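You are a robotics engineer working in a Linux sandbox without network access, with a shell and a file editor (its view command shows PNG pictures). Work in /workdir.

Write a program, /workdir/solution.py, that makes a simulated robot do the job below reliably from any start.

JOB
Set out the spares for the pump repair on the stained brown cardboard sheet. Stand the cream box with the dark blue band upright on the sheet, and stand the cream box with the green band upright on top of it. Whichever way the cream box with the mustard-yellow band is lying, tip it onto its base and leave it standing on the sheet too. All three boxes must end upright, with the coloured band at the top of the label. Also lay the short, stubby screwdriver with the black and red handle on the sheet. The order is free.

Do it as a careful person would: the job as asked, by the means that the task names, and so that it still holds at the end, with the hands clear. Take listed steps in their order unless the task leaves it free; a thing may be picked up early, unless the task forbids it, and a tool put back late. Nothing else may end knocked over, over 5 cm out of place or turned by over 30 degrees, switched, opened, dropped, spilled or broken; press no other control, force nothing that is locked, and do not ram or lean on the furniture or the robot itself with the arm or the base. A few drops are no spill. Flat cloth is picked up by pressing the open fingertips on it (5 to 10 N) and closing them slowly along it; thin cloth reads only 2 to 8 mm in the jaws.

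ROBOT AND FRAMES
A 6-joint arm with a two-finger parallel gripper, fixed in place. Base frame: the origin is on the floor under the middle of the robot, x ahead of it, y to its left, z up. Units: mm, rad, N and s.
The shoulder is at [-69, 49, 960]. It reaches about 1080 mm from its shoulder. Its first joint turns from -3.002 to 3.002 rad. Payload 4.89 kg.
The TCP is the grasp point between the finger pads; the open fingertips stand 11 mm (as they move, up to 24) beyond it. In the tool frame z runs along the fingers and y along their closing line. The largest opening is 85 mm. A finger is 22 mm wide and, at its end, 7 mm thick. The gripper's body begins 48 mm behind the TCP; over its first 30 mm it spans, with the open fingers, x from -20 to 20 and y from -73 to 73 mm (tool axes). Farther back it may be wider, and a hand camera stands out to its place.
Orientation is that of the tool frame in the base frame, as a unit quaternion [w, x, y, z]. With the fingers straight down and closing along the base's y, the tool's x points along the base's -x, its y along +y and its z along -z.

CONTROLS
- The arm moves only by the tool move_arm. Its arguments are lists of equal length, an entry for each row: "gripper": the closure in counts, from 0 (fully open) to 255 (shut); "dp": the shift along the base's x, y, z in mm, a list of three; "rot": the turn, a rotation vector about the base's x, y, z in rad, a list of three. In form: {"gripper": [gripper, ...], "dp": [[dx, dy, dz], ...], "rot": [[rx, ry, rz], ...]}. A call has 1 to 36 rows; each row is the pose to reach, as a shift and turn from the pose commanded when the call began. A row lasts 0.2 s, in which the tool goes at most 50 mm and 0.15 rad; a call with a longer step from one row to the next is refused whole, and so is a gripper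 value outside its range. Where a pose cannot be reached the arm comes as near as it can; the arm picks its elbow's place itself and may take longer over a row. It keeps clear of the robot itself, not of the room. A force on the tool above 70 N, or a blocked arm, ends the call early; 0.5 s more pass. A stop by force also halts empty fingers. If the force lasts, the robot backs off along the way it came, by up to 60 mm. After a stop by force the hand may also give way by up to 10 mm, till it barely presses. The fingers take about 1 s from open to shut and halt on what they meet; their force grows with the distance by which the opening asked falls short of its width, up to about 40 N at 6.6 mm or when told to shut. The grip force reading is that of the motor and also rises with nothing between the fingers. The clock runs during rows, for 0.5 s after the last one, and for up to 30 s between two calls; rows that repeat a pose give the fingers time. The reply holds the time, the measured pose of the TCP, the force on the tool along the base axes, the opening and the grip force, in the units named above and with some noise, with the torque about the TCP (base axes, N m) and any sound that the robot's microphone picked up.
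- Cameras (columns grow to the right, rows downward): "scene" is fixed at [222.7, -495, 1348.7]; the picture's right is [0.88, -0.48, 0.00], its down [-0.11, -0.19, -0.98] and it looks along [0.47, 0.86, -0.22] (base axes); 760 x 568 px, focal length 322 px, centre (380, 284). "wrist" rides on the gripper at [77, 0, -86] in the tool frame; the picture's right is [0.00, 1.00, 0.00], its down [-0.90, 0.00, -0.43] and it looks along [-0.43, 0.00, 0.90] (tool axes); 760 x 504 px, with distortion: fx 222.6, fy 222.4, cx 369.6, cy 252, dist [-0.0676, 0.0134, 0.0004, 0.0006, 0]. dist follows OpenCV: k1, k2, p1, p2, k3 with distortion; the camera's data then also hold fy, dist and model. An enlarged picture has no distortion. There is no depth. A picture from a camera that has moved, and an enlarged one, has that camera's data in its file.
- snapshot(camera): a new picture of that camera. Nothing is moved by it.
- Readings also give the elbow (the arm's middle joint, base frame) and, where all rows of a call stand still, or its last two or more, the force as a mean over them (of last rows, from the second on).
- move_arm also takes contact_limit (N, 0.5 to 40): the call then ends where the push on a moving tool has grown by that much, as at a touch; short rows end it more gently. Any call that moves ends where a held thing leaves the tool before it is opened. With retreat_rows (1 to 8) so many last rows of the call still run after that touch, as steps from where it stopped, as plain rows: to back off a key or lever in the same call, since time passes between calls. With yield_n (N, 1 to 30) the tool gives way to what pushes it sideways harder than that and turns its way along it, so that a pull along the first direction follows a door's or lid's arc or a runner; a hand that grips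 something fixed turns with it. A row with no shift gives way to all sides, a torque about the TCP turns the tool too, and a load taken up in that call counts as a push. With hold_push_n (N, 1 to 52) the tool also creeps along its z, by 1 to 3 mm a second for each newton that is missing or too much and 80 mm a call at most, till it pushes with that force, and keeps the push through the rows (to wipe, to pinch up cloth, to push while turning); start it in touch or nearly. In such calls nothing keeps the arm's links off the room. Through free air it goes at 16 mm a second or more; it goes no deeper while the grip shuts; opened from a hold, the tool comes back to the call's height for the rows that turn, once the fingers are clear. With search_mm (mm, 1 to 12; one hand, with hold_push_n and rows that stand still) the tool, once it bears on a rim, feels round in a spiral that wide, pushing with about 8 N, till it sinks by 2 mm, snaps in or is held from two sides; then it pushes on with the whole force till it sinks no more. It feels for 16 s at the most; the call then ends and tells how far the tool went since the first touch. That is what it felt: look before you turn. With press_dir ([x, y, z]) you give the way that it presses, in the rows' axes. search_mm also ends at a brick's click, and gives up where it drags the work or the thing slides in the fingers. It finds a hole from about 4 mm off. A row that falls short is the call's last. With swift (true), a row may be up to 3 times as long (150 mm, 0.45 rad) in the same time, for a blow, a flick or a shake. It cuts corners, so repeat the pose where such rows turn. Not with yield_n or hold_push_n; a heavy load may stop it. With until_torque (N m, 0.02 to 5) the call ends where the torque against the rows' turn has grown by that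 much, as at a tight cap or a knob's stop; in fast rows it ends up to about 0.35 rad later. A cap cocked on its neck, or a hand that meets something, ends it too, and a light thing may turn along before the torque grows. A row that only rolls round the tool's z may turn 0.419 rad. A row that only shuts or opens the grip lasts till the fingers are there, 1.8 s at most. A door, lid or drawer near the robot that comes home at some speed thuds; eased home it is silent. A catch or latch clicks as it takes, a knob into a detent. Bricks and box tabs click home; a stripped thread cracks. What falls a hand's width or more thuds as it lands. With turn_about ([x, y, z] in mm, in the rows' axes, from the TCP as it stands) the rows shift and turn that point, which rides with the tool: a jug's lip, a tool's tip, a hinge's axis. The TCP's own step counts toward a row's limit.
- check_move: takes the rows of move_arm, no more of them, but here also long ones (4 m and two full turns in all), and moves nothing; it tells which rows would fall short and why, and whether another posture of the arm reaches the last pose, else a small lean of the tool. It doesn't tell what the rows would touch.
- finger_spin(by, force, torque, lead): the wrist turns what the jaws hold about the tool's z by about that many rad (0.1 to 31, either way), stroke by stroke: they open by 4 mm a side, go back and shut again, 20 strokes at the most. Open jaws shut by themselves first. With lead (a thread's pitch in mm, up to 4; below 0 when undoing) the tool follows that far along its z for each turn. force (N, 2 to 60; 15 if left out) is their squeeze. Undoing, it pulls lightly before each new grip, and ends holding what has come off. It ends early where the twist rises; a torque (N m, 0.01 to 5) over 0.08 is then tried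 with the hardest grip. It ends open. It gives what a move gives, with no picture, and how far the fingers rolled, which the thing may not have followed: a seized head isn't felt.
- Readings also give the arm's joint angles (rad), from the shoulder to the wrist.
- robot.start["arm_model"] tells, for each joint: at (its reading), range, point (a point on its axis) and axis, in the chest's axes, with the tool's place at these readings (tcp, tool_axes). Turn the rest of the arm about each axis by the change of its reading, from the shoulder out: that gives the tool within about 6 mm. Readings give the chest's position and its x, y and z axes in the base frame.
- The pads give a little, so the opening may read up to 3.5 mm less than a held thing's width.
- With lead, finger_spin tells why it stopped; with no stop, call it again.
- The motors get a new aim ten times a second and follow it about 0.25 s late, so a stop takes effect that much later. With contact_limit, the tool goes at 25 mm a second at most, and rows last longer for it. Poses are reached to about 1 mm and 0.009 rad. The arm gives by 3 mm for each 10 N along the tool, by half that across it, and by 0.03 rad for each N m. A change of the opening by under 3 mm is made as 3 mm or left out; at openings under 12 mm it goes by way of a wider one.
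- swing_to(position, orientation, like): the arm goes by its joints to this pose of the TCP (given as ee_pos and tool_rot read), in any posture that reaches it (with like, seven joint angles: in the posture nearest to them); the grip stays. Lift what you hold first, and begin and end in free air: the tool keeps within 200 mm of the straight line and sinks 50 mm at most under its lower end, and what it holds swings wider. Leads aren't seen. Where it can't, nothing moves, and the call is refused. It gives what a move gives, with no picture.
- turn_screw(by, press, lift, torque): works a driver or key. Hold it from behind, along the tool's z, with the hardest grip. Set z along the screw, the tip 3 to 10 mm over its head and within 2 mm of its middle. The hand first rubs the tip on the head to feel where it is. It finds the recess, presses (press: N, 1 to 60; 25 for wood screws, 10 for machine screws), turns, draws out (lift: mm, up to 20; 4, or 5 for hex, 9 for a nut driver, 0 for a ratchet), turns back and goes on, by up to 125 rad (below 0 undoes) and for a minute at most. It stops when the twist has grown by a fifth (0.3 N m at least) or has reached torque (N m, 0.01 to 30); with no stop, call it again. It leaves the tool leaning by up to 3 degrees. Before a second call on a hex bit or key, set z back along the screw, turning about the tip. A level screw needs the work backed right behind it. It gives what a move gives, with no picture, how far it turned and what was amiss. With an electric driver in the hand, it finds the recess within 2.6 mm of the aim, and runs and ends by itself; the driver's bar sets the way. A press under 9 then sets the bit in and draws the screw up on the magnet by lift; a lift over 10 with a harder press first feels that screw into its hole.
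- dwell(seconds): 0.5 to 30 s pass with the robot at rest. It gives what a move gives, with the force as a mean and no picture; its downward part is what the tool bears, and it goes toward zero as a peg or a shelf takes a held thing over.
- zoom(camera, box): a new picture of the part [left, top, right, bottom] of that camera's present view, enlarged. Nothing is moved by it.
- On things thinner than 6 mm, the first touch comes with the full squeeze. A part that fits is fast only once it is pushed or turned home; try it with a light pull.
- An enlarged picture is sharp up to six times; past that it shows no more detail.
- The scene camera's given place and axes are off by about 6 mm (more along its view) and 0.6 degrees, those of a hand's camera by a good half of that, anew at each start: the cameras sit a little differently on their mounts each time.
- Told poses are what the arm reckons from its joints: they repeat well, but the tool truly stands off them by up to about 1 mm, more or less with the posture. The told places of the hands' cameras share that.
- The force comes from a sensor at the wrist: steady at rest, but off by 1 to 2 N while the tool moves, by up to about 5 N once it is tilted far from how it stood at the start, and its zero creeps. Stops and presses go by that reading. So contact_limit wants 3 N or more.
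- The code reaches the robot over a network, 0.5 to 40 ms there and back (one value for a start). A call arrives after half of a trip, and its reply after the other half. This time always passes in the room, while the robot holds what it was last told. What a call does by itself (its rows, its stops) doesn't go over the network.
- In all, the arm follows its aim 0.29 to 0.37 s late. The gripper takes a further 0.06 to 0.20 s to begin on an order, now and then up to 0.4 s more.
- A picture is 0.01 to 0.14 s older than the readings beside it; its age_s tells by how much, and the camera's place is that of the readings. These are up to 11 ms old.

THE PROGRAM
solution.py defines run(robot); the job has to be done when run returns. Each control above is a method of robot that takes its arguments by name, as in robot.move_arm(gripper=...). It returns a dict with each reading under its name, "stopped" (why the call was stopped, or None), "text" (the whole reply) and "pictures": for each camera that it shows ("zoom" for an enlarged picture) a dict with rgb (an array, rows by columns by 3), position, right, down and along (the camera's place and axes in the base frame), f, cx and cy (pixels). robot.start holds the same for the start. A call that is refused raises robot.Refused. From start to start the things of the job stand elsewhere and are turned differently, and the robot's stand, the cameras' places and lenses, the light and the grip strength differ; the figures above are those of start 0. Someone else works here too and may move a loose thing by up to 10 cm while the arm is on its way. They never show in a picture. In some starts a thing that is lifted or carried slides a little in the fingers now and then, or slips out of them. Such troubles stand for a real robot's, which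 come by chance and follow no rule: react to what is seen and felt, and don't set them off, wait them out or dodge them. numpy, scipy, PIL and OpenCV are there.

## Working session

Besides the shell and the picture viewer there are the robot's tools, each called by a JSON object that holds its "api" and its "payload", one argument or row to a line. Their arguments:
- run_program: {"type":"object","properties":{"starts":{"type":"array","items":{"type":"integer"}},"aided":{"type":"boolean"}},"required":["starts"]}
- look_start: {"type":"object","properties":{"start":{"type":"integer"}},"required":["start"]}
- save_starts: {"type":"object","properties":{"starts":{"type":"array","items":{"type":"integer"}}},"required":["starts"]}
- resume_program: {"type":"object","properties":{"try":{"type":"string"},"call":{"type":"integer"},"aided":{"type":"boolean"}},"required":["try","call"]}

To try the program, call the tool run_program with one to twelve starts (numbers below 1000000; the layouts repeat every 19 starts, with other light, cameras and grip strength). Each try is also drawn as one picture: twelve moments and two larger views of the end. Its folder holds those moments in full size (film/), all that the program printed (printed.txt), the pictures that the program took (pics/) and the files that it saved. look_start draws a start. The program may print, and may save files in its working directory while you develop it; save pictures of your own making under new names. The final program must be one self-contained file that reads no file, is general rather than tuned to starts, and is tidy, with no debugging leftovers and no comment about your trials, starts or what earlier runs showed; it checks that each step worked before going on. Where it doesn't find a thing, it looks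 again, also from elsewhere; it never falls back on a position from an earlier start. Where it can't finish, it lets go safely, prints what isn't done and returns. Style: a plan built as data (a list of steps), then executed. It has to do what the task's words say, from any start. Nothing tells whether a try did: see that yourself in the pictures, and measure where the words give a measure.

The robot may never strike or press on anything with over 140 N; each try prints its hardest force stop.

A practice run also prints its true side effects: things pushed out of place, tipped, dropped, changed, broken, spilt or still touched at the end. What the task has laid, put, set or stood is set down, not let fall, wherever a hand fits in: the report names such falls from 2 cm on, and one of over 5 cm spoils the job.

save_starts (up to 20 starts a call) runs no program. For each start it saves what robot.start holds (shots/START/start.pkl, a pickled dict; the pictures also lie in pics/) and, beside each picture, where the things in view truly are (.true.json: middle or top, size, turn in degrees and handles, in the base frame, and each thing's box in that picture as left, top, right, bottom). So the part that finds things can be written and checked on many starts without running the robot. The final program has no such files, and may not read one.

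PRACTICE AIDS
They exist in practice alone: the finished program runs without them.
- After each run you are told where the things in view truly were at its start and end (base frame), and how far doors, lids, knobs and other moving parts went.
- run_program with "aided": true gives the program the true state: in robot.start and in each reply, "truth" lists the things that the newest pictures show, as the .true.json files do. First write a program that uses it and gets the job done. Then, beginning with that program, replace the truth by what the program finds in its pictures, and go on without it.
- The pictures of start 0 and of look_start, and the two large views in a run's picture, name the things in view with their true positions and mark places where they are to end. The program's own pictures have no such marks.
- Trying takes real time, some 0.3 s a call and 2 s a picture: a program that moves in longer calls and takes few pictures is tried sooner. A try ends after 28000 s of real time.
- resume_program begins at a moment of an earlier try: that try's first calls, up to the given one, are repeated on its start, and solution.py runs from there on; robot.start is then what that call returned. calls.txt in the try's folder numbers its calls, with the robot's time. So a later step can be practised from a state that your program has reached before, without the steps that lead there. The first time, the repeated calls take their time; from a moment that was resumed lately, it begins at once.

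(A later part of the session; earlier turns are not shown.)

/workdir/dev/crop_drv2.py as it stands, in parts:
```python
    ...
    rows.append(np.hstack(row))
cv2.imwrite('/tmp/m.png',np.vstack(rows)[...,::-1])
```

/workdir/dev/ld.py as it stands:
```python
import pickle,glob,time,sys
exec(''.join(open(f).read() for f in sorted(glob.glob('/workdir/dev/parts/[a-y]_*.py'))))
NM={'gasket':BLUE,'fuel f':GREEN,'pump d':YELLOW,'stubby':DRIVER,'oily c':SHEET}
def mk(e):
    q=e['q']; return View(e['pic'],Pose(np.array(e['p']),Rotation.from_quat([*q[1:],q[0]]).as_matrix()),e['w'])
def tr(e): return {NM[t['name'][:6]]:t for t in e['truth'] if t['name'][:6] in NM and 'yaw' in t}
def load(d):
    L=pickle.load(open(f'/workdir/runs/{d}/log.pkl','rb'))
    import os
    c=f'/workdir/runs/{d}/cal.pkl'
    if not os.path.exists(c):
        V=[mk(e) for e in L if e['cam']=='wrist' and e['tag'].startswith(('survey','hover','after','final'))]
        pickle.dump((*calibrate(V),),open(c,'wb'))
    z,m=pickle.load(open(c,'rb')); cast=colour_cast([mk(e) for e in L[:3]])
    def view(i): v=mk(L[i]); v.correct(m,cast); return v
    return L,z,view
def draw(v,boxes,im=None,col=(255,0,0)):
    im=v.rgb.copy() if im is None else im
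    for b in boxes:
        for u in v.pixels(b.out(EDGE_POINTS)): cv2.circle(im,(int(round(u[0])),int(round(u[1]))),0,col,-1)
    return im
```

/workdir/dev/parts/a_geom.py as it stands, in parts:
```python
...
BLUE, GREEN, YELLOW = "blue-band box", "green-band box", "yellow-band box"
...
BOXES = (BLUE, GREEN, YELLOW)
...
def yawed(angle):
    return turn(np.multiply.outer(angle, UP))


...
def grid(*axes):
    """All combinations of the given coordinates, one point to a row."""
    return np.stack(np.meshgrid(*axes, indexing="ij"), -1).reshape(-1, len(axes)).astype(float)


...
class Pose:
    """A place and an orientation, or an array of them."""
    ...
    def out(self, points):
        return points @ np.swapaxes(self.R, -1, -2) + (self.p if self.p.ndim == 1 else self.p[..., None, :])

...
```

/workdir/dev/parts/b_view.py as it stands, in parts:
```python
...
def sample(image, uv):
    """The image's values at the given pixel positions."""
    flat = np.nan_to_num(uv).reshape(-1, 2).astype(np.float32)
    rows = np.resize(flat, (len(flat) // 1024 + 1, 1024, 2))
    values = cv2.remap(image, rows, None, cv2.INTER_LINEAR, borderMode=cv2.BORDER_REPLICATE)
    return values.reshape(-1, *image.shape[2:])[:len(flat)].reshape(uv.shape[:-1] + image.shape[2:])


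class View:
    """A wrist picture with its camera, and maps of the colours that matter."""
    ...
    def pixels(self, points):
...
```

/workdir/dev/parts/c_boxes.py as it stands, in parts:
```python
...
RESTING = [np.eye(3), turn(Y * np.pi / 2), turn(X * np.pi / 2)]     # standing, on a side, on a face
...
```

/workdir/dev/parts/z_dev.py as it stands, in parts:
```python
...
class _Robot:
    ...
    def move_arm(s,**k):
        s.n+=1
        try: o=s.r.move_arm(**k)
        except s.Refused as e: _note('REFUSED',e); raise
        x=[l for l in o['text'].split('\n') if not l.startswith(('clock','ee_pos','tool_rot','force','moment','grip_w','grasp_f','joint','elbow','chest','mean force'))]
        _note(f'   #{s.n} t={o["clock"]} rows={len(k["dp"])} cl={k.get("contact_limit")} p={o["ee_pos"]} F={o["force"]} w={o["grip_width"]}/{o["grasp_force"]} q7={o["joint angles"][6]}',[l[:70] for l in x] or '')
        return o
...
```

```bash
cd /workdir; cut -c1-330 runs/006_start1/dev.txt; echo; head -60 runs/006_start0/dev.txt | cut -c1-300
```

```text
   0.2  = route to ([711.4, 173.0, 1091.3] x[-0.61, -0.53, -0.59] z[0.44, 0.39, -0.81]) reach 155 gap 450 height 198..380 [[0, 0, 0, 0, 0], [0, 0, 0, 0, 0]]
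   0.2    #1 t=3.2 rows=12 cl=None p=[711.4, 172.9, 1091.3] F=[-0.5, -0.3, 1.4] w=85.2/0.1 q7=-0.714 
   0.3    #2 look V0 [('gasket', [273.0, 576.0, 925.0], -45.0, 0), ('oily c', [539.0, 176.0, 764.0], -45.0, 1), ('fuel f', [261.0, 587.0, 815.0], -45.0, 0), ('pump d', [344.0, 505.0, 805.0], -47.0, 90), ('stubby', [734.0, 442.0, 776.0], 26.0, 0)]
   0.3  = route to ([619.0, 491.2, 1122.2] x[-0.73, -0.64, -0.23] z[0.17, 0.15, -0.97]) reach 122 gap 450 height 197..230 [[0, 0, 0, 0, 0], [0, 0, 0, 0, 0]]
   0.3    #3 t=6.2 rows=11 cl=None p=[618.9, 491.4, 1122.5] F=[0.2, 0.0, -0.3] w=85.2/0.0 q7=-0.194 
   0.4    #4 look V1 [('gasket', [273.0, 576.0, 925.0], -45.0, 0), ('oily c', [539.0, 176.0, 764.0], -45.0, 1), ('fuel f', [261.0, 587.0, 815.0], -45.0, 0), ('pump d', [344.0, 505.0, 805.0], -47.0, 90), ('stubby', [734.0, 442.0, 776.0], 26.0, 0)]
   0.5  = route to ([295.8, 606.6, 1078.5] x[-0.57, -0.5, -0.65] z[0.49, 0.43, -0.76]) reach 123 gap 450 height 185..230 [[0, 0, 0, 0, 0], [0, 0, 0, 0, 0]]
   0.5    #5 t=9.2 rows=11 cl=None p=[295.2, 606.3, 1078.4] F=[-0.4, 0.0, 1.5] w=85.2/0.1 q7=0.276 
   0.5    #6 look V2 [('gasket', [273.0, 576.0, 925.0], -45.0, 0), ('oily c', [539.0, 176.0, 764.0], -45.0, 1), ('fuel f', [261.0, 587.0, 815.0], -45.0, 0), ('pump d', [344.0, 505.0, 805.0], -47.0, 90), ('stubby', [734.0, 442.0, 776.0], 26.0, 0)]
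   0.9  = calibrate None
   1.0  = route to ([631.1, 312.1, 1078.5] x[-0.76, -0.02, -0.65] z[0.65, 0.01, -0.76]) reach 129 gap 450 height 184..185 [[0, 0, 0, 0, 0], [0, 0, 0, 0, 0]]
   1.0    #7 t=13.1 rows=13 cl=None p=[631.7, 311.8, 1078.3] F=[0.4, 0.5, 0.2] w=85.2/0.1 q7=0.274 
   1.1    #8 look V3 [('gasket', [273.0, 576.0, 925.0], -45.0, 0), ('oily c', [539.0, 176.0, 764.0], -45.0, 1), ('fuel f', [261.0, 587.0, 815.0], -45.0, 0), ('pump d', [344.0, 505.0, 805.0], -47.0, 90), ('stubby', [734.0, 442.0, 776.0], 26.0, 0)]
   1.1  = route to ([803.9, 15.7, 1122.2] x[-0.97, -0.02, -0.23] z[0.23, 0.0, -0.97]) reach 122 gap 450 height 184..230 [[0, 0, 0, 0, 0], [0, 0, 0, 0, 0]]
   1.1    #9 t=16.1 rows=11 cl=None p=[803.6, 15.4, 1122.0] F=[-0.1, 0.0, -0.2] w=85.2/0.0 q7=-0.192 
   1.2    #10 look V4 [('gasket', [273.0, 576.0, 925.0], -45.0, 0), ('oily c', [539.0, 176.0, 764.0], -45.0, 1), ('fuel f', [261.0, 587.0, 815.0], -45.0, 0), ('pump d', [344.0, 505.0, 805.0], -47.0, 90), ('stubby', [734.0, 442.0, 776.0], 26.0, 0)]
   1.3  = route to ([669.6, -287.2, 1091.3] x[-0.81, -0.02, -0.59] z[0.59, 0.01, -0.81]) reach 123 gap 450 height 198..230 [[0, 0, 0, 0, 0], [0, 0, 0, 0, 0]]
   1.3    #11 t=19.1 rows=11 cl=None p=[669.5, -286.4, 1091.6] F=[0.5, 0.3, -0.3] w=85.2/0.1 q7=-0.714 
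   1.3    #12 look V5 [('gasket', [273.0, 576.0, 925.0], -45.0, 0), ('oily c', [539.0, 176.0, 764.0], -45.0, 1), ('fuel f', [261.0, 587.0, 815.0], -45.0, 0), ('pump d', [344.0, 505.0, 805.0], -47.0, 90), ('stubby', [734.0, 442.0, 776.0], 26.0, 0)]
   2.2  = calibrate [759.03, [1.937, -0.834, -0.574, 0.002, -0.0, 0.007]]
   3.3  = route to ([446.8, 551.9, 1090.3] x[-0.12, -0.8, -0.59] z[0.09, 0.58, -0.81]) reach 116 gap 450 height 197..199 [[0, 0, 0, 0, 0], [0, 0, 0, 0, 0]]
   3.3    #13 t=26.4 rows=23 cl=None p=[447.4, 551.8, 1090.0] F=[-1.1, -0.6, 2.2] w=85.2/0.1 q7=-0.723 
   3.4    #14 look V6 [('gasket', [273.0, 576.0, 925.0], -45.0, 0), ('oily c', [539.0, 176.0, 764.0], -45.0, 1), ('fuel f', [261.0, 587.0, 815.0], -45.0, 0), ('pump d', [344.0, 505.0, 805.0], -47.0, 90), ('stubby', [734.0, 442.0, 776.0], 26.0, 0)]
   3.5  = route to ([171.2, 735.7, 1121.3] x[-0.15, -0.96, -0.23] z[0.03, 0.23, -0.97]) reach 122 gap 450 height 197..230 [[0, 0, 0, 0, 0], [0, 0, 0, 0, 0]]
   3.5    #15 t=29.5 rows=11 cl=None p=[170.7, 735.4, 1121.4] F=[-0.7, -0.2, 0.6] w=85.2/0.0 q7=-0.187 
   3.5    #16 look V7 [('gasket', [273.0, 576.0, 925.0], -45.0, 0), ('oily c', [539.0, 176.0, 764.0], -45.0, 1), ('fuel f', [261.0, 587.0, 815.0], -45.0, 0), ('pump d', [344.0, 505.0, 805.0], -47.0, 90), ('stubby', [734.0, 442.0, 776.0], 26.0, 0)]
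   3.6  = route to ([-150.3, 615.8, 1077.5] x[-0.11, -0.75, -0.65] z[0.1, 0.65, -0.76]) reach 124 gap 450 height 185..230 [[0, 0, 0, 0, 0], [0, 0, 0, 0, 0]]
   3.6    #17 t=32.5 rows=11 cl=None p=[-150.2, 615.3, 1078.4] F=[-0.8, 0.0, 2.3] w=85.2/0.0 q7=0.279 
   3.6    #18 look V8 [('gasket', [273.0, 576.0, 925.0], -45.0, 0), ('oily c', [539.0, 176.0, 764.0], -45.0, 1), ('fuel f', [261.0, 587.0, 815.0], -45.0, 0), ('pump d', [344.0, 505.0, 805.0], -47.0, 90), ('stubby', [734.0, 442.0, 776.0], 26.0, 0)]
   5.2  = calibrate [759.00, [2.63, -0.693, -0.144, 0.003, -0.002, 0.006]]
   6.7  = route to ([697.8, -129.1, 1077.5] x[-0.59, 0.48, -0.65] z[0.51, -0.41, -0.76]) reach 16 gap 450 height 178..186 [[-20, 19, -2, 32, -6], [46, -42, 2, 55, 20]]
   6.8    #19 t=37.3 rows=29 cl=None p=[-2.1, 487.6, 1076.3] F=[-1.3, 0.5, 1.4] w=85.2/0.1 q7=0.419 ['out of reach, approached as far as the arm can: row 6 (row 6: the arm ']

   0.2  = route to ([-53.5, 640.6, 1078.5] x[-0.23, -0.72, -0.65] z[0.2, 0.62, -0.76]) reach 145 gap 450 height 185..342 [[0, 0, 0, 0, 0], [0, 0, 0, 0, 0]]
   0.2    #1 t=4.4 rows=17 cl=None p=[-53.9, 639.9, 1078.9] F=[1.0, 0.7, -0.6] w=85.3/0.1 q7=0.274 
   0.3    #2 look V0 [('gasket', [414.0, 717.0, 925.0], -45.0, 0), ('oily c', [681.0, 318.0, 764.0], -45.0, 1), ('fuel f', [403.0, 728.0, 815.0], -45.0, 0), ('pump d', [485.0, 646.0, 805.0], -47.0, 90), ('stubby', [766.0, 681.0, 776.0], 100.0, 0)]
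   0.4  = route to ([282.6, 709.8, 1122.2] x[-0.29, -0.93, -0.23] z[0.07, 0.22, -0.97]) reach 122 gap 450 height 185..230 [[0, 0, 0, 0, 0], [0, 0, 0, 0, 0]]
   0.4    #3 t=7.4 rows=11 cl=None p=[282.9, 710.1, 1122.0] F=[0.3, -0.1, -0.2] w=85.3/0.3 q7=-0.187 
   0.4    #4 look V1 [('gasket', [414.0, 717.0, 925.0], -45.0, 0), ('oily c', [681.0, 318.0, 764.0], -45.0, 1), ('fuel f', [403.0, 728.0, 815.0], -45.0, 0), ('pump d', [485.0, 646.0, 805.0], -47.0, 90), ('stubby', [766.0, 681.0, 776.0], 100.0, 0)]
   0.5  = route to ([526.8, 485.9, 1091.3] x[-0.24, -0.77, -0.59] z[0.18, 0.56, -0.81]) reach 121 gap 450 height 198..230 [[0, 0, 0, 0, 0], [0, 0, 0, 0, 0]]
   0.5    #5 t=10.4 rows=11 cl=None p=[527.0, 486.0, 1091.1] F=[0.7, 0.9, -0.5] w=85.3/0.1 q7=-0.721 
   0.6    #6 look V2 [('gasket', [414.0, 717.0, 925.0], -45.0, 0), ('oily c', [681.0, 318.0, 764.0], -45.0, 1), ('fuel f', [403.0, 728.0, 815.0], -45.0, 0), ('pump d', [485.0, 646.0, 805.0], -47.0, 90), ('stubby', [766.0, 681.0, 776.0], 100.0, 0)]
   1.1  = calibrate [759.58, [0.002, -2.141, -7.121, -0.003, -0.001, 0.002]]
   1.6  = route to ([385.9, 563.1, 1078.1] x[-0.64, -0.41, -0.65] z[0.55, 0.35, -0.76]) reach 144 gap 450 height 185..198 [[0, 0, 0, 0, 0], [0, 0, 0, 0, 0]]
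   1.6    #7 t=14.2 rows=10 cl=None p=[385.3, 563.3, 1078.0] F=[1.6, -0.8, -0.3] w=85.3/0.0 q7=0.278 
   1.6    #8 look V3 [('gasket', [414.0, 717.0, 925.0], -45.0, 0), ('oily c', [681.0, 318.0, 764.0], -45.0, 1), ('fuel f', [403.0, 728.0, 815.0], -45.0, 0), ('pump d', [485.0, 646.0, 805.0], -47.0, 90), ('stubby', [766.0, 681.0, 776.0], 100.0, 0)]
   1.7  = route to ([687.6, 399.5, 1121.8] x[-0.82, -0.52, -0.23] z[0.19, 0.12, -0.97]) reach 122 gap 450 height 184..230 [[0, 0, 0, 0, 0], [0, 0, 0, 0, 0]]
   1.7    #9 t=17.2 rows=11 cl=None p=[688.2, 398.9, 1122.1] F=[0.5, -0.1, -0.1] w=85.3/0.0 q7=-0.188 
   1.8    #10 look V4 [('gasket', [414.0, 717.0, 925.0], -45.0, 0), ('oily c', [681.0, 318.0, 764.0], -45.0, 1), ('fuel f', [403.0, 728.0, 815.0], -45.0, 0), ('pump d', [485.0, 646.0, 805.0], -47.0, 90), ('stubby', [766.0, 681.0, 776.0], 100.0, 0)]
   1.9  = route to ([730.1, 70.9, 1090.9] x[-0.68, -0.43, -0.59] z[0.5, 0.32, -0.81]) reach 122 gap 450 height 198..230 [[0, 0, 0, 0, 0], [0, 0, 0, 0, 0]]
   1.9    #11 t=20.2 rows=11 cl=None p=[729.8, 71.4, 1091.1] F=[1.5, 0.0, -0.8] w=85.3/0.1 q7=-0.726 
   1.9    #12 look V5 [('gasket', [414.0, 717.0, 925.0], -45.0, 0), ('oily c', [681.0, 318.0, 764.0], -45.0, 1), ('fuel f', [403.0, 728.0, 815.0], -45.0, 0), ('pump d', [485.0, 646.0, 805.0], -47.0, 90), ('stubby', [766.0, 681.0, 776.0], 100.0, 0)]
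   3.1  = calibrate [760.64, [-1.871, -0.017, -5.754, -0.002, -0.003, 0.001]]
   4.1 > survey [[V0, V1, V2, V3, V4, V5]]
   7.5  = find_boxes [V0, V1, V2, V3, V4, V5] [([414.0, 718.0, 925.0], 0.96), ([485.0, 647.0, 805.0], 0.92), ([403.0, 729.0, 815.0], 0.85)]
   7.5  = name_boxes [{blue-band box: ([413.9, 717.8, 925.0] x[0.71, -0.7, -0.0] z[-0.0, -0.0, 1.0]), green-band box: ([402.8, 729.3, 814.8] x[0.71, -0.7, -0.0] z[-0.0, -0.0, 1.0])}, [([485.4, 647.1, 805.4] x[-0.0, 0.0, -1.0] z[-0.68, 0.74, 0.0])]]
   7.9  = route to ([389.8, 559.0, 1042.2] x[-0.52, -0.48, -0.71] z[0.52, 0.48, -0.7]) reach 94 gap 100 height 146..197 [[0, 0, 0, 0, 0], [0, 0, 0, 0, 0]]
   7.9    #13 t=30.2 rows=17 cl=None p=[390.0, 559.3, 1042.5] F=[1.8, -0.5, -1.0] w=85.3/0.0 q7=0.091 
   8.0    #14 look V6 [('gasket', [414.0, 717.0, 925.0], -45.0, 0), ('oily c', [681.0, 318.0, 764.0], -45.0, 1), ('fuel f', [403.0, 728.0, 815.0], -45.0, 0), ('pump d', [485.0, 646.0, 805.0], -47.0, 90), ('stubby', [766.0, 681.0, 776.0], 100.0, 0)]
   8.0  = name_boxes [{blue-band box: ([413.9, 717.8, 925.0] x[0.71, -0.7, -0.0] z[-0.0, -0.0, 1.0]), green-band box: ([402.8, 729.3, 814.8] x[0.71, -0.7, -0.0] z[-0.0, -0.0, 1.0])}, [([485.4, 647.1, 805.4] x[-0.0, 0.0, -1.0] z[-0.68, 0.74, 0.0])]]
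   8.5  = route to ([470.6, 641.9, 1075.1] x[0.92, 0.33, -0.23] z[-0.22, -0.08, -0.97]) reach 21 gap 81 height 143..182 [[0, 0, 0, 0, 0], [0, 0, 0, 0, 0]]
   8.5    #15 t=36.6 rows=26 cl=None p=[462.1, 632.9, 1070.6] F=[-0.6, 0.4, -0.1] w=85.3/0.1 q7=-2.402 
   8.5    #16 t=38.1 rows=4 cl=None p=[470.4, 642.1, 1075.2] F=[-0.1, 0.0, 0.2] w=85.3/0.0 q7=-2.702 
   8.6    #17 look V7 [('gasket', [414.0, 717.0, 925.0], -45.0, 0), ('oily c', [681.0, 318.0, 764.0], -45.0, 1), ('fuel f', [403.0, 728.0, 815.0], -45.0, 0), ('pump d', [485.0, 646.0, 805.0], -47.0, 90), ('stubby', [766.0, 681.0, 776.0], 100.0, 0)]
   8.6  = name_boxes [{blue-band box: ([413.9, 717.8, 925.0] x[0.71, -0.7, -0.0] z[-0.0, -0.0, 1.0]), green-band box: ([402.8, 729.3, 814.8] x[0.71, -0.7, -0.0] z[-0.0, -0.0, 1.0])}, [([485.4, 647.1, 805.4] x[-0.0, 0.0, -1.0] z[-0.68, 0.74, 0.0])]]
   9.5  = find_driver ([766.2, 656.5, 779.6] x[-0.34, 0.94, 0.0] z[0.0, 0.0, 1.0])
   9.7  = track_sheet ([0.0, 0.0, 0.0] x[1.0, 0.0, 0.0] z[0.0, 0.0, 1.0])
  10.3  = route to ([404.6, 367.7, 1119.2] x[-0.66, -0.37, -0.65] z[0.57, 0.32, -0.76]) reach 21 gap 82 height 182..225 [[0, 0, 0, 0, 0], [0, 0, 0, 0, 0]]
  10.3    #18 t=45.6 rows=25 cl=None p=[418.1, 422.3, 1110.4] F=[1.6, -0.2, -0.6] w=85.3/0.0 q7=-0.475 
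  10.3    #19 t=47.6 rows=7 cl=None p=[404.3, 367.6, 1119.8] F=[1.8, -0.2, -0.5] w=85.3/0.1 q7=0.037 
  10.3    #20 look V8 [('gasket', [414.0, 717.0, 925.0], -45.0, 0), ('oily c', [681.0, 318.0, 764.0], -45.0, 1), ('fuel f', [403.0, 728.0, 815.0], -45.0, 0), ('pump d', [485.0, 646.0, 805.0], -47.0, 90), ('stubby', [766.0, 681.0, 776.0], 100.0, 0)]
  10.8  = route to ([623.5, 319.4, 1162.9] x[-0.85, -0.48, -0.23] z[0.2, 0.11, -0.97]) reach 83 gap 282 height 225..265 [[0, 0, 0, 0, 0], [0, 0, 0, 0, 0]]
  10.8    #21 t=50.7 rows=9 cl=None p=[622.9, 319.1, 1162.5] F=[0.5, 0.0, -0.4] w=85.3/0.0 q7=-0.225 
  10.9    #22 look V9 [('gasket', [414.0, 717.0, 925.0], -45.0, 0), ('oily c', [681.0, 318.0, 764.0], -45.0, 1), ('fuel f', [403.0, 728.0, 815.0], -45.0, 0), ('pump d', [485.0, 646.0, 805.0], -47.0, 90), ('stubby', [766.0, 681.0, 776.0], 100.0, 0)]
  11.4  = route to ([575.2, 119.6, 1131.9] x[-0.7, -0.4, -0.59] z[0.51, 0.29, -0.81]) reach 111 gap 387 height 238..264 [[0, 0, 0, 0, 0], [0, 0, 0, 0, 0]]
  11.4    #23 t=53.5 rows=8 cl=None p=[575.8, 120.4, 1132.4] F=[1.8, -0.4, -0.8] w=85.3/0.1 q7=-0.634 
  11.4    #24 look V10 [('gasket', [414.0, 717.0, 925.0], -45.0, 0), ('oily c', [681.0, 318.0, 764.0], -45.0, 1), ('fuel f', [403.0, 728.0, 815.0], -45.0, 0), ('pump d', [485.0, 646.0, 805.0], -47.0, 90), ('stubby', [766.0, 681.0, 776.0], 100.0, 0)]
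  15.4  = find_boxes [V2, V3, V4, V5, V8, V9, V10] [([414.0, 718.0, 925.0], 0.97), ([485.0, 647.0, 805.0], 0.94), ([403.0, 729.0, 815.0], 0.75)]
  15.5  = name_boxes [{blue-band box: ([414.1, 718.0, 924.7] x[0.71, -0.7, -0.0] z[0.0, -0.0, 1.0]), green-band box: ([403.3, 728.9, 814.6] x[0.71, -0.71, -0.0] z[-0.0, -0.0, 1.0])}, [([485.4, 646.8, 805.2] x[-0.0, 0.0, -1.0] z[-0.67, 0.74, 0.0])]]
  15.9  = route to ([389.5, 559.1, 1042.1] x[-0.52, -0.47, -0.71] z[0.52, 0.48, -0.7]) reach 83 gap 100 height 145..238 [[0, 0, 0, 0, 0], [0, 0, 0, 0, 0]]
  15.9    #25 t=61.4 rows=14 cl=None p=[389.0, 558.5, 1041.7] F=[1.6, -0.5, -1.2] w=85.3/0.2 q7=0.096 
  16.0    #26 look V11 [('gasket', [414.0, 717.0, 925.0], -45.0, 0), ('oily c', [681.0, 318.0, 764.0], -45.0, 1), ('fuel f', [403.0, 728.0, 815.0], -45.0, 0), ('pump d', [485.0, 646.0, 805.0], -47.0, 90), ('stubby', [766.0, 681.0, 776.0], 100.0, 0)]
  16.0  = name_boxes [{blue-band box: ([414.1, 718.0, 924.7] x[0.71, -0.7, -0.0] z[0.0, -0.0, 1.0]), yellow-band box: ([485.4, 646.8, 805.2] x[-0.0, 0.0, -1.0] z[0.67, -0.74, -0.0]), green-band box: ([403.3, 728.9, 814.6] x[0.71, -0.71, -0.0] z[-0.0, -0.0, 1.0])}, []]
  17.1  = find_driver ([767.3, 655.8, 779.6] x[-0.26, 0.97, 0.0] z[0.0, 0.0, 1.0])
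  17.3  = track_sheet ([0.0, -0.1, 0.0] x[1.0, 0.0, 0.0] z[0.0, 0.0, 1.0])
  19.7 > advance [stubby screwdriver, cardboard sheet]
  21.3 > take [stubby screwdriver, [<220 poses>, <arr>]]
  21.4  = choose_grip [([-0.0, 4.6, 16.5] x[-1.0, -0.0, -0.0] z[0.0, -0.27, -0.96]), ([700.0, 339.9, 782.1] x[-0.64, 0.77, 0.0] z[0.0, 0.0, 1.0])]
  22.0  = route to ([743.6, 649.5, 865.9] x[0.26, -0.97, -0.0] z[0.26, 0.07, -0.96]) reach 23 gap 69 height 82..264 [[-18, -26, 33, 18, -5], [51, 5, 22, 130, 46]]
  22.0    #27 t=71.3 rows=16 cl=None p=[743.9, 649.3, 865.7] F=[0.8, -0.1, -0.2] w=54.4/0.0 q7=-1.204 
  22.0    #28 look V12 [('gasket', [414.0, 717.0, 925.0], -45.0, 0), ('oily c', [681.0, 318.0, 764.0], -45.0, 1), ('fuel f', [403.0, 728.0, 815.0], -45.0, 0), ('pump d', [485.0, 646.0, 805.0], -47.0, 90), ('stubby', [766.0, 681.0, 776.0], 100.0, 0)]
  22.1  = find_driver ([769.8, 655.3, 777.1] x[-0.18, 0.98, 0.0] z[0.0, 0.0, 1.0])
  22.1    #29 t=72.5 rows=2 cl=None p=[750.8, 652.0, 847.1] F=[0.9, -0.4, 0.4] w=54.4/0.1 q7=-1.122 
```

View /workdir/runs/006_start0/film.png

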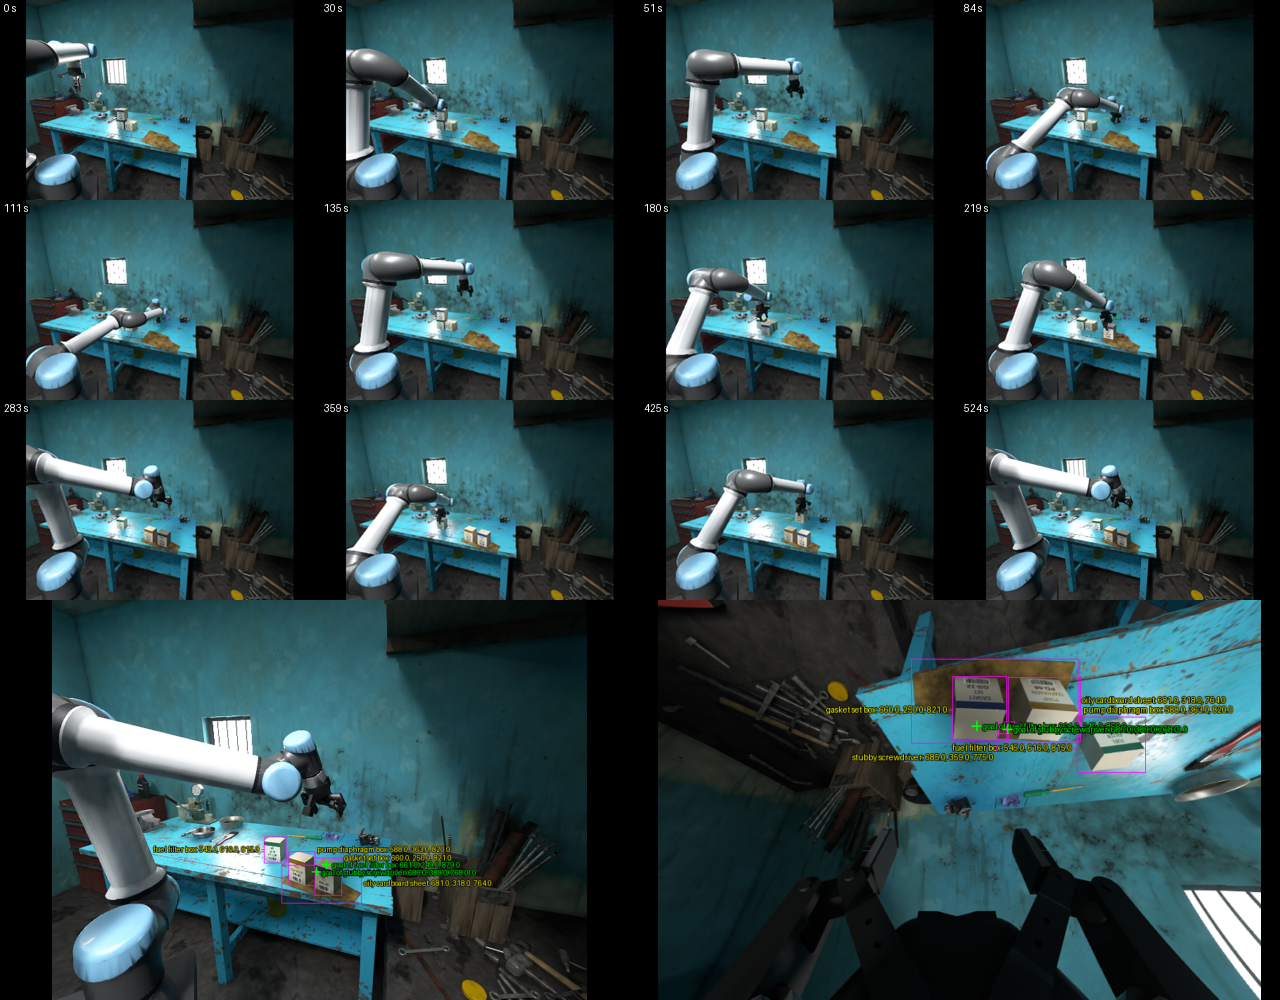

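```bash
cd /workdir; cat > dev/lg.py <<'E'
import sys,re
d=sys.argv[1]; a,b=(int(x) for x in sys.argv[2:4]); keep=sys.argv[4] if len(sys.argv)>4 else ''
last=''; n=0
for l in open(f'/workdir/runs/{d}/dev.txt'):
    m=re.search(r'#(\d+) ',l)
    if m: n=int(m.group(1))
    l=l[7:].rstrip()
    if ' look V' in l and '[' in l:
        h,t=l.split(' [',1); T=eval('['+t); ch=[x for x in T if repr(x) not in last]; last+=repr(ch); l=h+' '+(str(ch) if ch else '')
    l=l.replace('-band box','').replace('.0,',',').replace('.0]',']').replace(' cl=None','').replace(', ',',')
    l=re.sub(r' \[\[-?\d+,.*\]\]$','',l) if 'route' in l else l
    if a<=n<=b and re.search(keep,l): print(l[:230])
E
python dev/lg.py 006_start0 29 75; python dev/lg.py 006_start0 76 300 'held|locate|>|stopped in|look V.*\[' | cut -c1-200 | head -120
```

```text
   #29 t=72.5 rows=2 p=[750.8,652,847.1] F=[0.9,-0.4,0.4] w=54.4/0.1 q7=-1.122
   #30 t=75.6 rows=12 cl=5 p=[765.4,654.6,793.3] F=[0.9,-0.7,0] w=54.4/0.0 q7=-1.129
   #31 look V13 
 = find_driver ([768,657.1,777.1] x[-0.2,0.98,0] z[0,0,1])
   #32 t=77.6 rows=3 p=[765.3,654.7,793.6] F=[1,-0.5,0] w=34.7/39.3 q7=-1.129
   #33 t=79.1 rows=4 p=[765,654.6,831.6] F=[0.7,-0.3,-1.6] w=34.7/39.1 q7=-1.129
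> set_down [cardboard sheet,([1740,1440,16.5] x[-0.64,0.77,0] z[0,0,1])]
> carry [cardboard sheet,([1740,1440,16.5] x[-0.64,0.77,0] z[0,0,1])]
   #34 look V14 [('stubby',[766,681,815],100,0)]
 = route to ([696.5,337,836.7] x[0.64,-0.77,-0] z[0.2,0.17,-0.96]) reach 5 gap 149 height 37..42
   #35 t=81.8 rows=11 p=[739.4,552.2,834.3] F=[1.3,0.4,-0.2] w=26.9/0.0 q7=-1.356 ['stopped in row 6: the held thing left the tool; the commanded pose is ']
> free_hand []
> let_go []
   #36 t=83.7 rows=3 p=[739.3,552.2,834.4] F=[1.3,0.5,-0.4] w=54.1/0.0 q7=-1.356
   #37 t=85.4 rows=5 p=[721.6,545,906.5] F=[0.8,-0.1,-0.6] w=54.1/0.2 q7=-1.353
> survey []
 = route to ([574.5,421.8,1162.9] x[-0.75,-0.62,-0.23] z[0.18,0.15,-0.97]) reach 104 gap 91 height 119..377
   #38 t=89.7 rows=15 p=[574.2,422.4,1163.4] F=[0.6,-0.1,-0.4] w=84.7/0.0 q7=-0.216
   #39 look V15 [('stubby',[805,674,770],132,154)]
 = route to ([599.2,170.1,1131.9] x[-0.62,-0.51,-0.59] z[0.46,0.37,-0.81]) reach 129 gap 291 height 311..385
   #40 t=92.9 rows=9 p=[599.7,169.4,1131.5] F=[1.3,0.1,-1] w=84.7/0.0 q7=-0.707
   #41 look V16 
 = route to ([312.3,478.8,1119.2] x[-0.59,-0.48,-0.65] z[0.5,0.41,-0.76]) reach 88 gap 232 height 276..346
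   #42 t=96.9 rows=13 p=[311.6,479.1,1119.1] F=[1.9,-0.6,-1.4] w=84.7/0.1 q7=0.162
   #43 look V17 
 = find_boxes [V15,V16,V17] [([485,647,805],0.95),([414,718,924],0.95),([403,729,814],0.78)]
 = name_boxes [{yellow: ([485.3,646.9,805.2] x[-0,0,-1] z[0.67,-0.74,-0]),blue: ([414,718.2,924.5] x[0.71,-0.7,-0] z[0,-0,1]),green: ([403,729.5,814.4] x[0.71,-0.7,-0] z[-0,-0,1])},[]]
 = find_driver ([818.2,653.1,779.6] x[-0.71,0.71,0] z[0,0,1])
 = track_sheet ([0.1,-0.1,0] x[1,0,0] z[0,0,1])
> advance [stubby screwdriver,cardboard sheet]
> take [stubby screwdriver,[<220 poses>,<arr>]]
 = choose_grip [([-0,7,18.7] x[1,0,0] z[0,-0.35,-0.94]),([700,339.9,782.1] x[-0.64,0.77,0] z[0,0,1])]
 = route to ([794.6,629.4,866] x[-0.71,0.71,0] z[0.25,0.25,-0.94]) reach 27 gap 71 height 78..344
   #44 t=105.0 rows=18 p=[794.9,629.4,866] F=[0.9,0.1,-0.6] w=54.1/0.2 q7=1.347
   #45 look V18 
 = find_driver ([821.6,656.1,777.1] x[-0.69,0.72,0] z[0,0,1])
   #46 t=106.1 rows=2 p=[802.9,637.9,847.1] F=[0.9,-0.4,-0.8] w=54.1/0.2 q7=1.37
   #47 t=109.0 rows=11 cl=5 p=[815.7,650.8,796.6] F=[1,-0.4,-0.3] w=54.1/0.0 q7=1.375
   #48 look V19 
 = find_driver ([821.1,656.1,777.1] x[-0.66,0.75,0] z[0,0,1])
   #49 t=111.0 rows=3 p=[815.9,650.9,796.7] F=[0.4,-1,1.9] w=35.7/39.2 q7=1.375
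   #50 t=112.5 rows=4 p=[816,651.2,834.2] F=[1.2,-0.4,-1.8] w=35.7/39.1 q7=1.377
> set_down [cardboard sheet,([1740,1440,16.5] x[-0.64,0.77,0] z[0,0,1])]
> carry [cardboard sheet,([1740,1440,16.5] x[-0.64,0.77,0] z[0,0,1])]
   #51 look V20 [('stubby',[805,675,807],133,154)]
 = route to ([694.6,335.4,838.8] x[-0.64,0.77,0] z[0.27,0.23,-0.94]) reach -1 gap 135 height 37..42
   #52 t=116.5 rows=12 p=[731.5,459.8,837.8] F=[1.1,0.1,-1.2] w=35.4/39.2 q7=1.297
   #53 look V21 [('stubby',[723,484,810],128,152)]
 = track_sheet ([0.3,2.1,0] x[1,0,0] z[0,0,1])
 = route to ([694.6,335.4,838.8] x[-0.64,0.77,0] z[0.27,0.23,-0.94]) reach 174 gap 157 height 38..42
   #54 t=119.8 rows=8 p=[694.9,335.5,839] F=[0.8,0,-1.2] w=35.4/38.6 q7=1.145
   #55 look V22 [('stubby',[686,360,811],129,152)]
 = track_sheet ([-0,0.1,0] x[1,-0,0] z[0,0,1])
   #56 t=120.8 rows=1 p=[695,335.8,832.5] F=[0.9,0.1,-1] w=35.4/39.7 q7=1.145
   #57 t=123.8 rows=15 cl=4 p=[694,335.5,803.8] F=[1.3,-0.3,-0.1] w=35.4/39.2 q7=1.145 ['stopped in row 13: the force on the tool changed by as much as was ask']
   #58 look V23 [('stubby',[685,360,775],128,152)]
> let_go []
   #59 t=125.6 rows=3 p=[694.1,335.4,803.9] F=[1.1,-0.3,-0.2] w=53.7/0.0 q7=1.143
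   #60 t=127.3 rows=5 p=[673.8,317.9,873.8] F=[1.1,0,-0.6] w=53.7/0.0 q7=1.124
> survey []
 = route to ([599.2,170.2,1131.9] x[-0.62,-0.51,-0.59] z[0.46,0.37,-0.81]) reach 129 gap 59 height 79..297
   #61 t=132.2 rows=18 p=[599.8,170,1132.1] F=[1.5,-0.3,-1.4] w=85.3/0.0 q7=-0.707
   #62 look V24 [('stubby',[685,359,775],128,154)]
 = route to ([574.3,422.1,1162.9] x[-0.75,-0.62,-0.23] z[0.18,0.15,-0.97]) reach 129 gap 291 height 310..385
   #63 t=135.3 rows=9 p=[573.6,422.5,1162.2] F=[0.3,-0.3,-0.1] w=85.3/0.1 q7=-0.215
   #64 look V25 
 = route to ([312,479.1,1119.2] x[-0.59,-0.48,-0.65] z[0.5,0.41,-0.76]) reach 101 gap 219 height 336..384
   #65 t=138.7 rows=10 p=[312.3,478.1,1119.8] F=[1.9,-0.6,-1.1] w=85.3/0.1 q7=0.161
   #66 look V26 
 = find_boxes [V24,V25,V26] [([414,718,925],0.96),([486,647,806],0.95),([403,729,815],0.76)]
 = name_boxes [{blue: ([414.1,717.8,925.2] x[0.71,-0.7,-0] z[0,-0,1]),yellow: ([485.6,647.1,805.9] x[-0,0,-1] z[0.68,-0.73,-0]),green: ([403,728.8,815.2] x[0.71,-0.7,-0] z[-0,-0,1])},[]]
 = find_driver ([701.5,341,779.6] x[-0.63,0.77,0] z[0,0,1])
 = track_sheet ([0.1,-0.1,0] x[1,0,0] z[0,0,1])
> advance [blue,cardboard sheet]
> take [blue,[<220 poses>,<arr>]]
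 = choose_grip [([-0,0,22] x[-1,0,-0] z[0,0,-1]),([660,249.9,820.6] x[0.5,-0.87,0] z[0,0,1])]
 = route to ([414.1,717.8,1022.6] x[-0.71,0.7,0] z[-0,0,-1]) reach 57 gap 33 height 251..345
   #67 t=146.3 rows=19 p=[413.7,719.1,1023.2] F=[0,-0.2,0.4] w=85.3/0.1 q7=1.721
   #68 look V27 
 = locate blue [0.5,-1,-0.1] -0.010 score 1.00
   #69 t=147.5 rows=2 p=[414.7,716.3,1002.2] F=[-0.1,0,-0.2] w=85.3/0.1 q7=1.726
   #70 t=150.4 rows=11 cl=5 p=[415.1,716.9,947.3] F=[0.4,-0.3,0.1] w=85.3/0.0 q7=1.735
   #71 look V28 
 = locate blue [0.3,-0.1,-0] -0.013 score 0.90
   #72 t=152.3 rows=3 p=[415.2,717.1,949] F=[1,0.1,0.9] w=68.7/22.9 q7=1.735
   #73 t=153.8 rows=4 p=[415.3,717.3,985.4] F=[0.5,-0.2,-0.9] w=68.3/20.9 q7=1.735
> set_down [cardboard sheet,([1700,1350,55] x[0.5,-0.87,0] z[0,0,1])]
> carry [cardboard sheet,([1700,1350,55] x[0.5,-0.87,0] z[0,0,1])]
   #74 look V29 [('gasket',[415,718,960],-45,0),('fuel f',[403,729,815],-45,0)]
 = held [-0.5,0.4,28.8] was [-0,-0,22] turned [0.002,0.005,-0.001] score 0.98 box at [416,717.3,956.6]
 = route to ([659.3,250.2,887.4] x[-0.5,0.87,-0] z[0,-0,-1]) reach 72 gap 30 height 38..152
   #75 t=157.7 rows=21 p=[434.3,523.6,928.8] F=[0.5,-0.2,0.2] w=64.9/0.0 q7=1.532 ['heard: thud','stopped in row 10: the held thing left the tool; the commanded pose is']
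> free_hand []
> let_go []
> survey []
   #79 look V30 [('gasket',[427,571,815],-45,0)]
> advance [blue,cardboard sheet]
> take [blue,[<220 poses>,<arr>]]
 = locate blue [-1.2,0.1,-0.1] -0.001 score 1.00
 = locate blue [-0.4,-0.5,0] 0.001 score 0.00
> free_hand []
> let_go []
> survey []
> advance [blue,cardboard sheet]
> take [blue,[<220 poses>,<arr>]]
 = locate blue [-1,0.4,-0.1] 0.000 score 1.00
 = locate blue [-0.7,-0.4,0] -0.002 score 0.84
> set_down [cardboard sheet,([1700,1350,55] x[0.5,-0.87,0] z[0,0,1])]
> carry [cardboard sheet,([1700,1350,55] x[0.5,-0.87,0] z[0,0,1])]
   #103 look V40 [('gasket',[427,571,852],-45,0)]
 = held [-2.4,-0.1,36.3] was [-0,0,31.8] turned [-0,-0.012,-0] score 1.00 box at [425.4,572.1,848.6]
   #105 look V41 [('gasket',[570,336,868],-48,3)]
 = held [-1.4,0.2,36.7] was [-2.4,-0.1,36.3] turned [0.001,0.016,0] score 1.00 box at [569,336.4,864]
   #107 look V42 [('gasket',[660,249,862],-61,0)]
 = held [-1.5,0.4,36.6] was [-1.4,0.2,36.7] turned [0.001,0.003,0] score 1.00 box at [659.2,249.5,858.7]
   #109 t=227.3 rows=15 cl=4 p=[656.5,256.7,854.8] F=[0.2,-0.8,1.3] w=68.0/15.8 q7=-1.819 ['stopped in row 14: the force on the tool changed by as much as was ask']
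   #110 look V43 [('gasket',[661,249,823],-60,1)]
 = held [-1.4,0.4,36.5] was [-1.5,0.4,36.6] turned [-0,-0.004,-0.001] score 1.00 box at [660.1,250,819.1]
> let_go []
> survey []
   #114 look V44 [('gasket',[660,250,821],-60,1)]
> advance [yellow,cardboard sheet]
> take [yellow,[<220 poses>,<arr>]]
 = locate yellow [1.1,-0.4,-0] 0.008 score 0.91
 = locate yellow [-0.4,-1.8,-0] -0.001 score 0.75
> set_down [cardboard sheet,([1630,1460,55] x[0.5,-0.87,0] z[0,0,1])]
> carry [cardboard sheet,([1630,1460,55] x[0.5,-0.87,0] z[0,0,1])]
   #126 look V49 [('pump d',[484,648,843],-54,90)]
 = held [0.6,0.6,44.8] was [0,-0,37.7] turned [0.001,-0.01,0.003] score 0.96 box at [482.7,650.5,838.7]
   #128 look V50 [('pump d',[515,516,862],-53,66)]
 = held [-1.7,0.7,47.5] was [0.6,0.6,44.8] turned [0.001,-0.037,0] score 1.00 box at [513.9,517.3,857.1]
   #130 look V51 [('pump d',[587,364,862],-60,1)]
 = held [-2.3,0.4,46.1] was [-1.7,0.7,47.5] turned [-0.001,-0.01,-0.001] score 1.00 box at [589.2,360.9,860]
   #132 t=271.3 rows=15 cl=4 p=[573.6,387.7,850.9] F=[0.9,-3.1,0.9] w=68.0/17.3 q7=1.78 ['stopped in row 14: the force on the tool changed by as much as was ask']
   #133 look V52 [('pump d',[588,363,820],-60,0)]
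 = held [-2.4,0.6,46.2] was [-2.3,0.4,46.1] turned [-0,-0.012,0.001] score 1.00 box at [590.4,360,817.9]
> let_go []
> survey []
   #137 look V53 [('pump d',[588,363,820],-60,1)]
> advance [green,blue]
> take [green,[<2 poses>,[0,30]]]
 = locate green [-0.1,-0.1,-0] -0.006 score 0.96
 = locate green [1.7,1.3,-0] 0.002 score 0.79
> set_down [blue,([0,0,110] x[1,-0,-0] z[-0,-0,1])]
> carry [blue,([0,0,110] x[1,-0,-0] z[-0,-0,1])]
   #149 look V58 [('fuel f',[403,729,849],-45,0)]
 = held [-1.3,-0.4,29.7] was [0,0,22] turned [-0.002,0.008,-0] score 0.99 box at [401.5,730.9,845.6]
   #151 look V59 [('fuel f',[691,375,961],-60,0)]
 = held [-1.3,-0.2,33.8] was [-1.3,-0.4,29.7] turned [0,0.002,-0] score 0.96 box at [689.5,377,958.4]
 = locate blue [-1.3,-0.1,0] -0.003 score 1.00
   #153 look V60 [('fuel f',[660,248,972],-60,0)]
 = held [-1.6,0,34.1] was [-1.3,-0.2,33.8] turned [0.001,-0.008,-0] score 0.99 box at [659,250.6,968.4]
 = locate blue [-0.2,0.5,0] 0.005 score 0.00
> set_down [None,([402.7,729.4,815.6] x[0.71,-0.71,-0] z[-0,-0,1])]
> carry [None,([402.7,729.4,815.6] x[0.71,-0.71,-0] z[-0,-0,1])]
   #154 look V61 [('fuel f',[660,249,972],-60,0)]
 = held [-1.6,0.1,34.1] was [-1.6,0,34.1] turned [0,-0,-0] score 0.99 box at [659,250.6,968.4]
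   #156 look V62 [('fuel f',[509,651,859],-45,1)]
 = held [-1.4,-0.2,34.8] was [-1.6,0.1,34.1] turned [-0,0,-0.001] score 0.69 box at [507,653.1,855.5]
   #158 look V63 [('fuel f',[405,727,858],-45,0)]
 = held [-2,-0.3,34.9] was [-1.4,-0.2,34.8] turned [-0.001,0.002,-0] score 0.98 box at [402.6,729.3,853.6]
   #160 t=328.4 rows=15 cl=4 p=[404,728,845.7] F=[-1,-0.3,0.3] w=68.3/18.3 q7=-1.395 ['stopped in row 15: the force on the tool changed by as much as was ask']
   #161 look V64 [('fuel f',[405,727,815],-45,0)]
 = held [-1.5,-0.4,34.9] was [-2,-0.3,34.9] turned [-0,0.005,0] score 0.97 box at [403.1,729.4,810.8]
> let_go []
> free_hand []
> let_go []
> survey []
> advance [green,blue]
> take [green,[<2 poses>,[0,30]]]
 = locate green [-1.1,0,-0] -0.002 score 0.97
 = locate green [1.7,1.2,-0] 0.004 score 0.84
> set_down [blue,([0,0,110] x[1,-0,-0] z[-0,-0,1])]
> carry [blue,([0,0,110] x[1,-0,-0] z[-0,-0,1])]
   #178 look V70 [('fuel f',[405,727,850],-45,0)]
 = held [-1.5,-0.1,29] was [0,0,22] turned [0,0.009,-0] score 0.99 box at [402.7,728.6,846.8]
   #180 look V71 [('fuel f',[695,373,963],-60,0)]
 = held [-1.3,0.1,29.1] was [-1.5,-0.1,29] turned [-0,0.006,-0.001] score 0.83 box at [694.1,375.4,960.2]
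 = locate blue [-1.3,-0.1,0] -0.003 score 1.00
   #182 look V72 [('fuel f',[660,249,972],-60,1)]
 = held [-1,0.3,29.5] was [-1.3,0.1,29.1] turned [0,-0.007,0] score 0.99 box at [658.9,250.5,968.5]
 = locate blue [-0,0.4,0] 0.005 score 0.00
> set_down [None,([405.1,727.8,815.6] x[0.71,-0.71,-0] z[-0,-0,1])]
> carry [None,([405.1,727.8,815.6] x[0.71,-0.71,-0] z[-0,-0,1])]
 = held [-1.1,0.3,29.6] was [-1,0.3,29.5] turned [0,0,0] score 0.99 box at [658.9,250.5,968.5]
   #185 look V74 [('fuel f',[510,650,856],-45,0)]
 = held [-1.7,-0.2,32.1] was [-1.1,0.3,29.6] turned [-0.002,-0.004,-0.001] score 0.79 box at [508.4,652.6,852.6]
   #187 look V75 [('fuel f',[406,726,857],-45,0)]
 = held [-1.2,-0.2,32.5] was [-1.7,-0.2,32.1] turned [-0,0.007,0] score 0.97 box at [404.8,727.6,853.3]
   #189 t=386.2 rows=15 cl=4 p=[406.1,726.5,843.4] F=[-0.5,0,0.7] w=68.3/17.5 q7=-1.393 ['stopped in row 15: the force on the tool changed by as much as was ask']
   #190 look V76 [('fuel f',[407,726,815],-45,0)]
 = held [-1.5,-0.2,33.3] was [-1.2,-0.2,32.5] turned [0.001,0.002,0] score 0.93 box at [405.1,727.9,810.1]
> let_go []
> free_hand []
> let_go []
> survey []
> advance [green,blue]
> take [green,[<2 poses>,[0,30]]]
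 = locate green [-0.5,-0,-0] -0.003 score 0.98
 = locate green [1.6,1,-0] 0.003 score 0.86
> set_down [blue,([0,0,110] x[1,-0,-0] z[-0,-0,1])]
> carry [blue,([0,0,110] x[1,-0,-0] z[-0,-0,1])]
   #207 look V82 [('fuel f',[407,725,849],-46,0)]
 = held [-1.6,-0.2,29.5] was [0,0,22] turned [-0.001,0.006,0.001] score 0.98 box at [405.3,727.5,845.8]
   #209 look V83 [('fuel f',[700,372,971],-60,1)]
 = held [-1.2,-0.1,29.6] was [-1.6,-0.2,29.5] turned [-0.001,0.008,0] score 0.82 box at [699,373.8,967.5]
 = locate blue [-1.2,0.1,0] -0.003 score 0.99
   #211 look V84 [('fuel f',[660,248,972],-60,1)]
 = held [-1.1,0.2,29.4] was [-1.2,-0.1,29.6] turned [-0.002,-0.008,0.001] score 0.97 box at [659.2,249.7,969]
 = locate blue [-0,0.2,-0] 0.001 score 0.00
> set_down [None,([406.8,726.5,815.6] x[0.7,-0.71,-0] z[-0,-0,1])]
> carry [None,([406.8,726.5,815.6] x[0.7,-0.71,-0] z[-0,-0,1])]
 = held [-1.2,0.3,29.4] was [-1.1,0.2,29.4] turned [-0.002,-0.001,0.001] score 0.97 box at [659.1,249.8,969]
   #213 t=435.1 rows=23 p=[506.3,644,886.8] F=[0.6,-1.1,1.5] w=65.6/1.6 q7=-1.548 ['stopped in row 23: the held thing left the tool; the commanded pose is']
```

```bash
cd /workdir; cat >> dev/ld.py <<'E'
def views(d):
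    L=pickle.load(open(f'/workdir/runs/{d}/views.pkl','rb'))
    def view(i,e=None):
        c=L[-1] if e is None else L[e]; e=L[i]
        return View(e['pic'],Pose(*e['hand']),e['w'],c['mount'],c['cast'])
    return L,view
def truebox(t):
    R=yawed(np.radians(t['yaw'])) if t['tilt']<45 else yawed(np.radians(-47.))@RESTING[1]
    return Pose(np.array(t['centre']),R)
E
cat > dev/sv.py <<'E'
exec(open('/workdir/dev/ld.py').read())
ims=[]
for a in sys.argv[3:]:
    d,ii=a.split(':'); L,view=views(d)
    for i in ii.split(','):
        im=L[int(i)]['pic']['rgb'].copy(); cv2.putText(im,d+':'+i,(5,20),0,.6,(255,255,0),2); ims.append(cv2.resize(im,None,fx=float(sys.argv[2]),fy=float(sys.argv[2]),interpolation=cv2.INTER_AREA))
c=int(sys.argv[1])
while len(ims)%c: ims.append(ims[0]*0)
cv2.imwrite('/tmp/m.png',np.vstack([np.hstack(ims[i:i+c]) for i in range(0,len(ims),c)])[...,::-1])
E
python dev/sv.py 3 0.66 006_start1:0,1,2 006_start0:3,6,8,18,19,60
cat > /tmp/b.py <<'E'
exec(open('dev/ld.py').read())
L,view=views('006_start0'); print(L[-1]['cast'])
for i in (2,3,6,8,11,17,53,54,55):
    v=view(i); T=tr(L[i]); o=''
    for n in BOXES:
        b=truebox(T[n]); z=np.arange(30,56,3.)
        c=sample(v.chroma,v.pixels(b.out(grid([-20,0,20],[-35],z)))).reshape(3,-1,2).mean(0)
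        if n==YELLOW or i==8: print(i,n[:4],' '.join('%.2f/%.2f'%tuple(x) for x in c))
E
python /tmp/b.py
cat > solution.py <<'E'
import numpy as np
def run(robot):
    print(robot.start['ee_pos'],robot.start['joint angles'])
    d=np.array([848.1,-744.9,0])
    o=robot.move_arm(gripper=[0]*10,dp=[(d*(i+1)/28).tolist() for i in range(10)],rot=[[0,0,-2.1*(i+1)/28] for i in range(10)])
    print(o['text'][-900:])
E
```

```text
[0.00175092 0.         0.01474359]
2 yell -0.09/0.07 -0.07/0.15 -0.04/0.26 -0.02/0.29 -0.01/0.30 -0.01/0.32 -0.01/0.31 -0.04/0.27 -0.09/0.17
3 yell -0.12/0.09 -0.05/0.29 0.02/0.51 0.03/0.54 0.02/0.56 0.01/0.55 0.02/0.54 -0.08/0.39 -0.45/0.04
6 yell -0.08/0.10 0.04/0.44 0.08/0.62 0.08/0.60 0.09/0.60 0.10/0.66 0.09/0.69 0.03/0.54 -0.38/0.03
8 blue -0.04/0.05 -0.09/-0.05 -0.29/-0.36 -0.36/-0.47 -0.35/-0.47 -0.35/-0.47 -0.35/-0.46 -0.34/-0.44 -0.15/-0.18
8 gree -0.11/0.06 -0.21/0.09 -0.57/0.16 -0.82/0.17 -0.87/0.15 -0.87/0.14 -0.84/0.14 -0.76/0.14 -0.39/0.12
8 yell -0.12/0.08 -0.08/0.28 0.01/0.53 0.03/0.57 0.04/0.59 0.05/0.59 0.03/0.55 -0.02/0.46 -0.18/0.20
11 yell -0.08/0.10 0.03/0.39 0.09/0.59 0.09/0.57 0.10/0.62 0.10/0.67 0.10/0.70 0.05/0.56 -0.34/0.05
17 yell -0.06/0.13 0.01/0.35 0.08/0.56 0.10/0.60 0.10/0.61 0.09/0.64 0.08/0.64 -0.02/0.46 -0.29/0.11
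53 yell 0.07/0.28 0.08/0.31 0.09/0.34 0.10/0.36 0.10/0.37 0.10/0.37 0.10/0.36 0.09/0.33 0.08/0.29
54 yell -0.04/0.09 -0.02/0.14 0.02/0.25 0.06/0.33 0.08/0.37 0.10/0.40 0.11/0.42 0.10/0.41 0.05/0.26
55 yell 0.00/0.12 0.06/0.26 0.18/0.72 0.23/1.02 0.24/1.09 0.24/1.07 0.24/1.06 0.22/0.91 0.11/0.41
```

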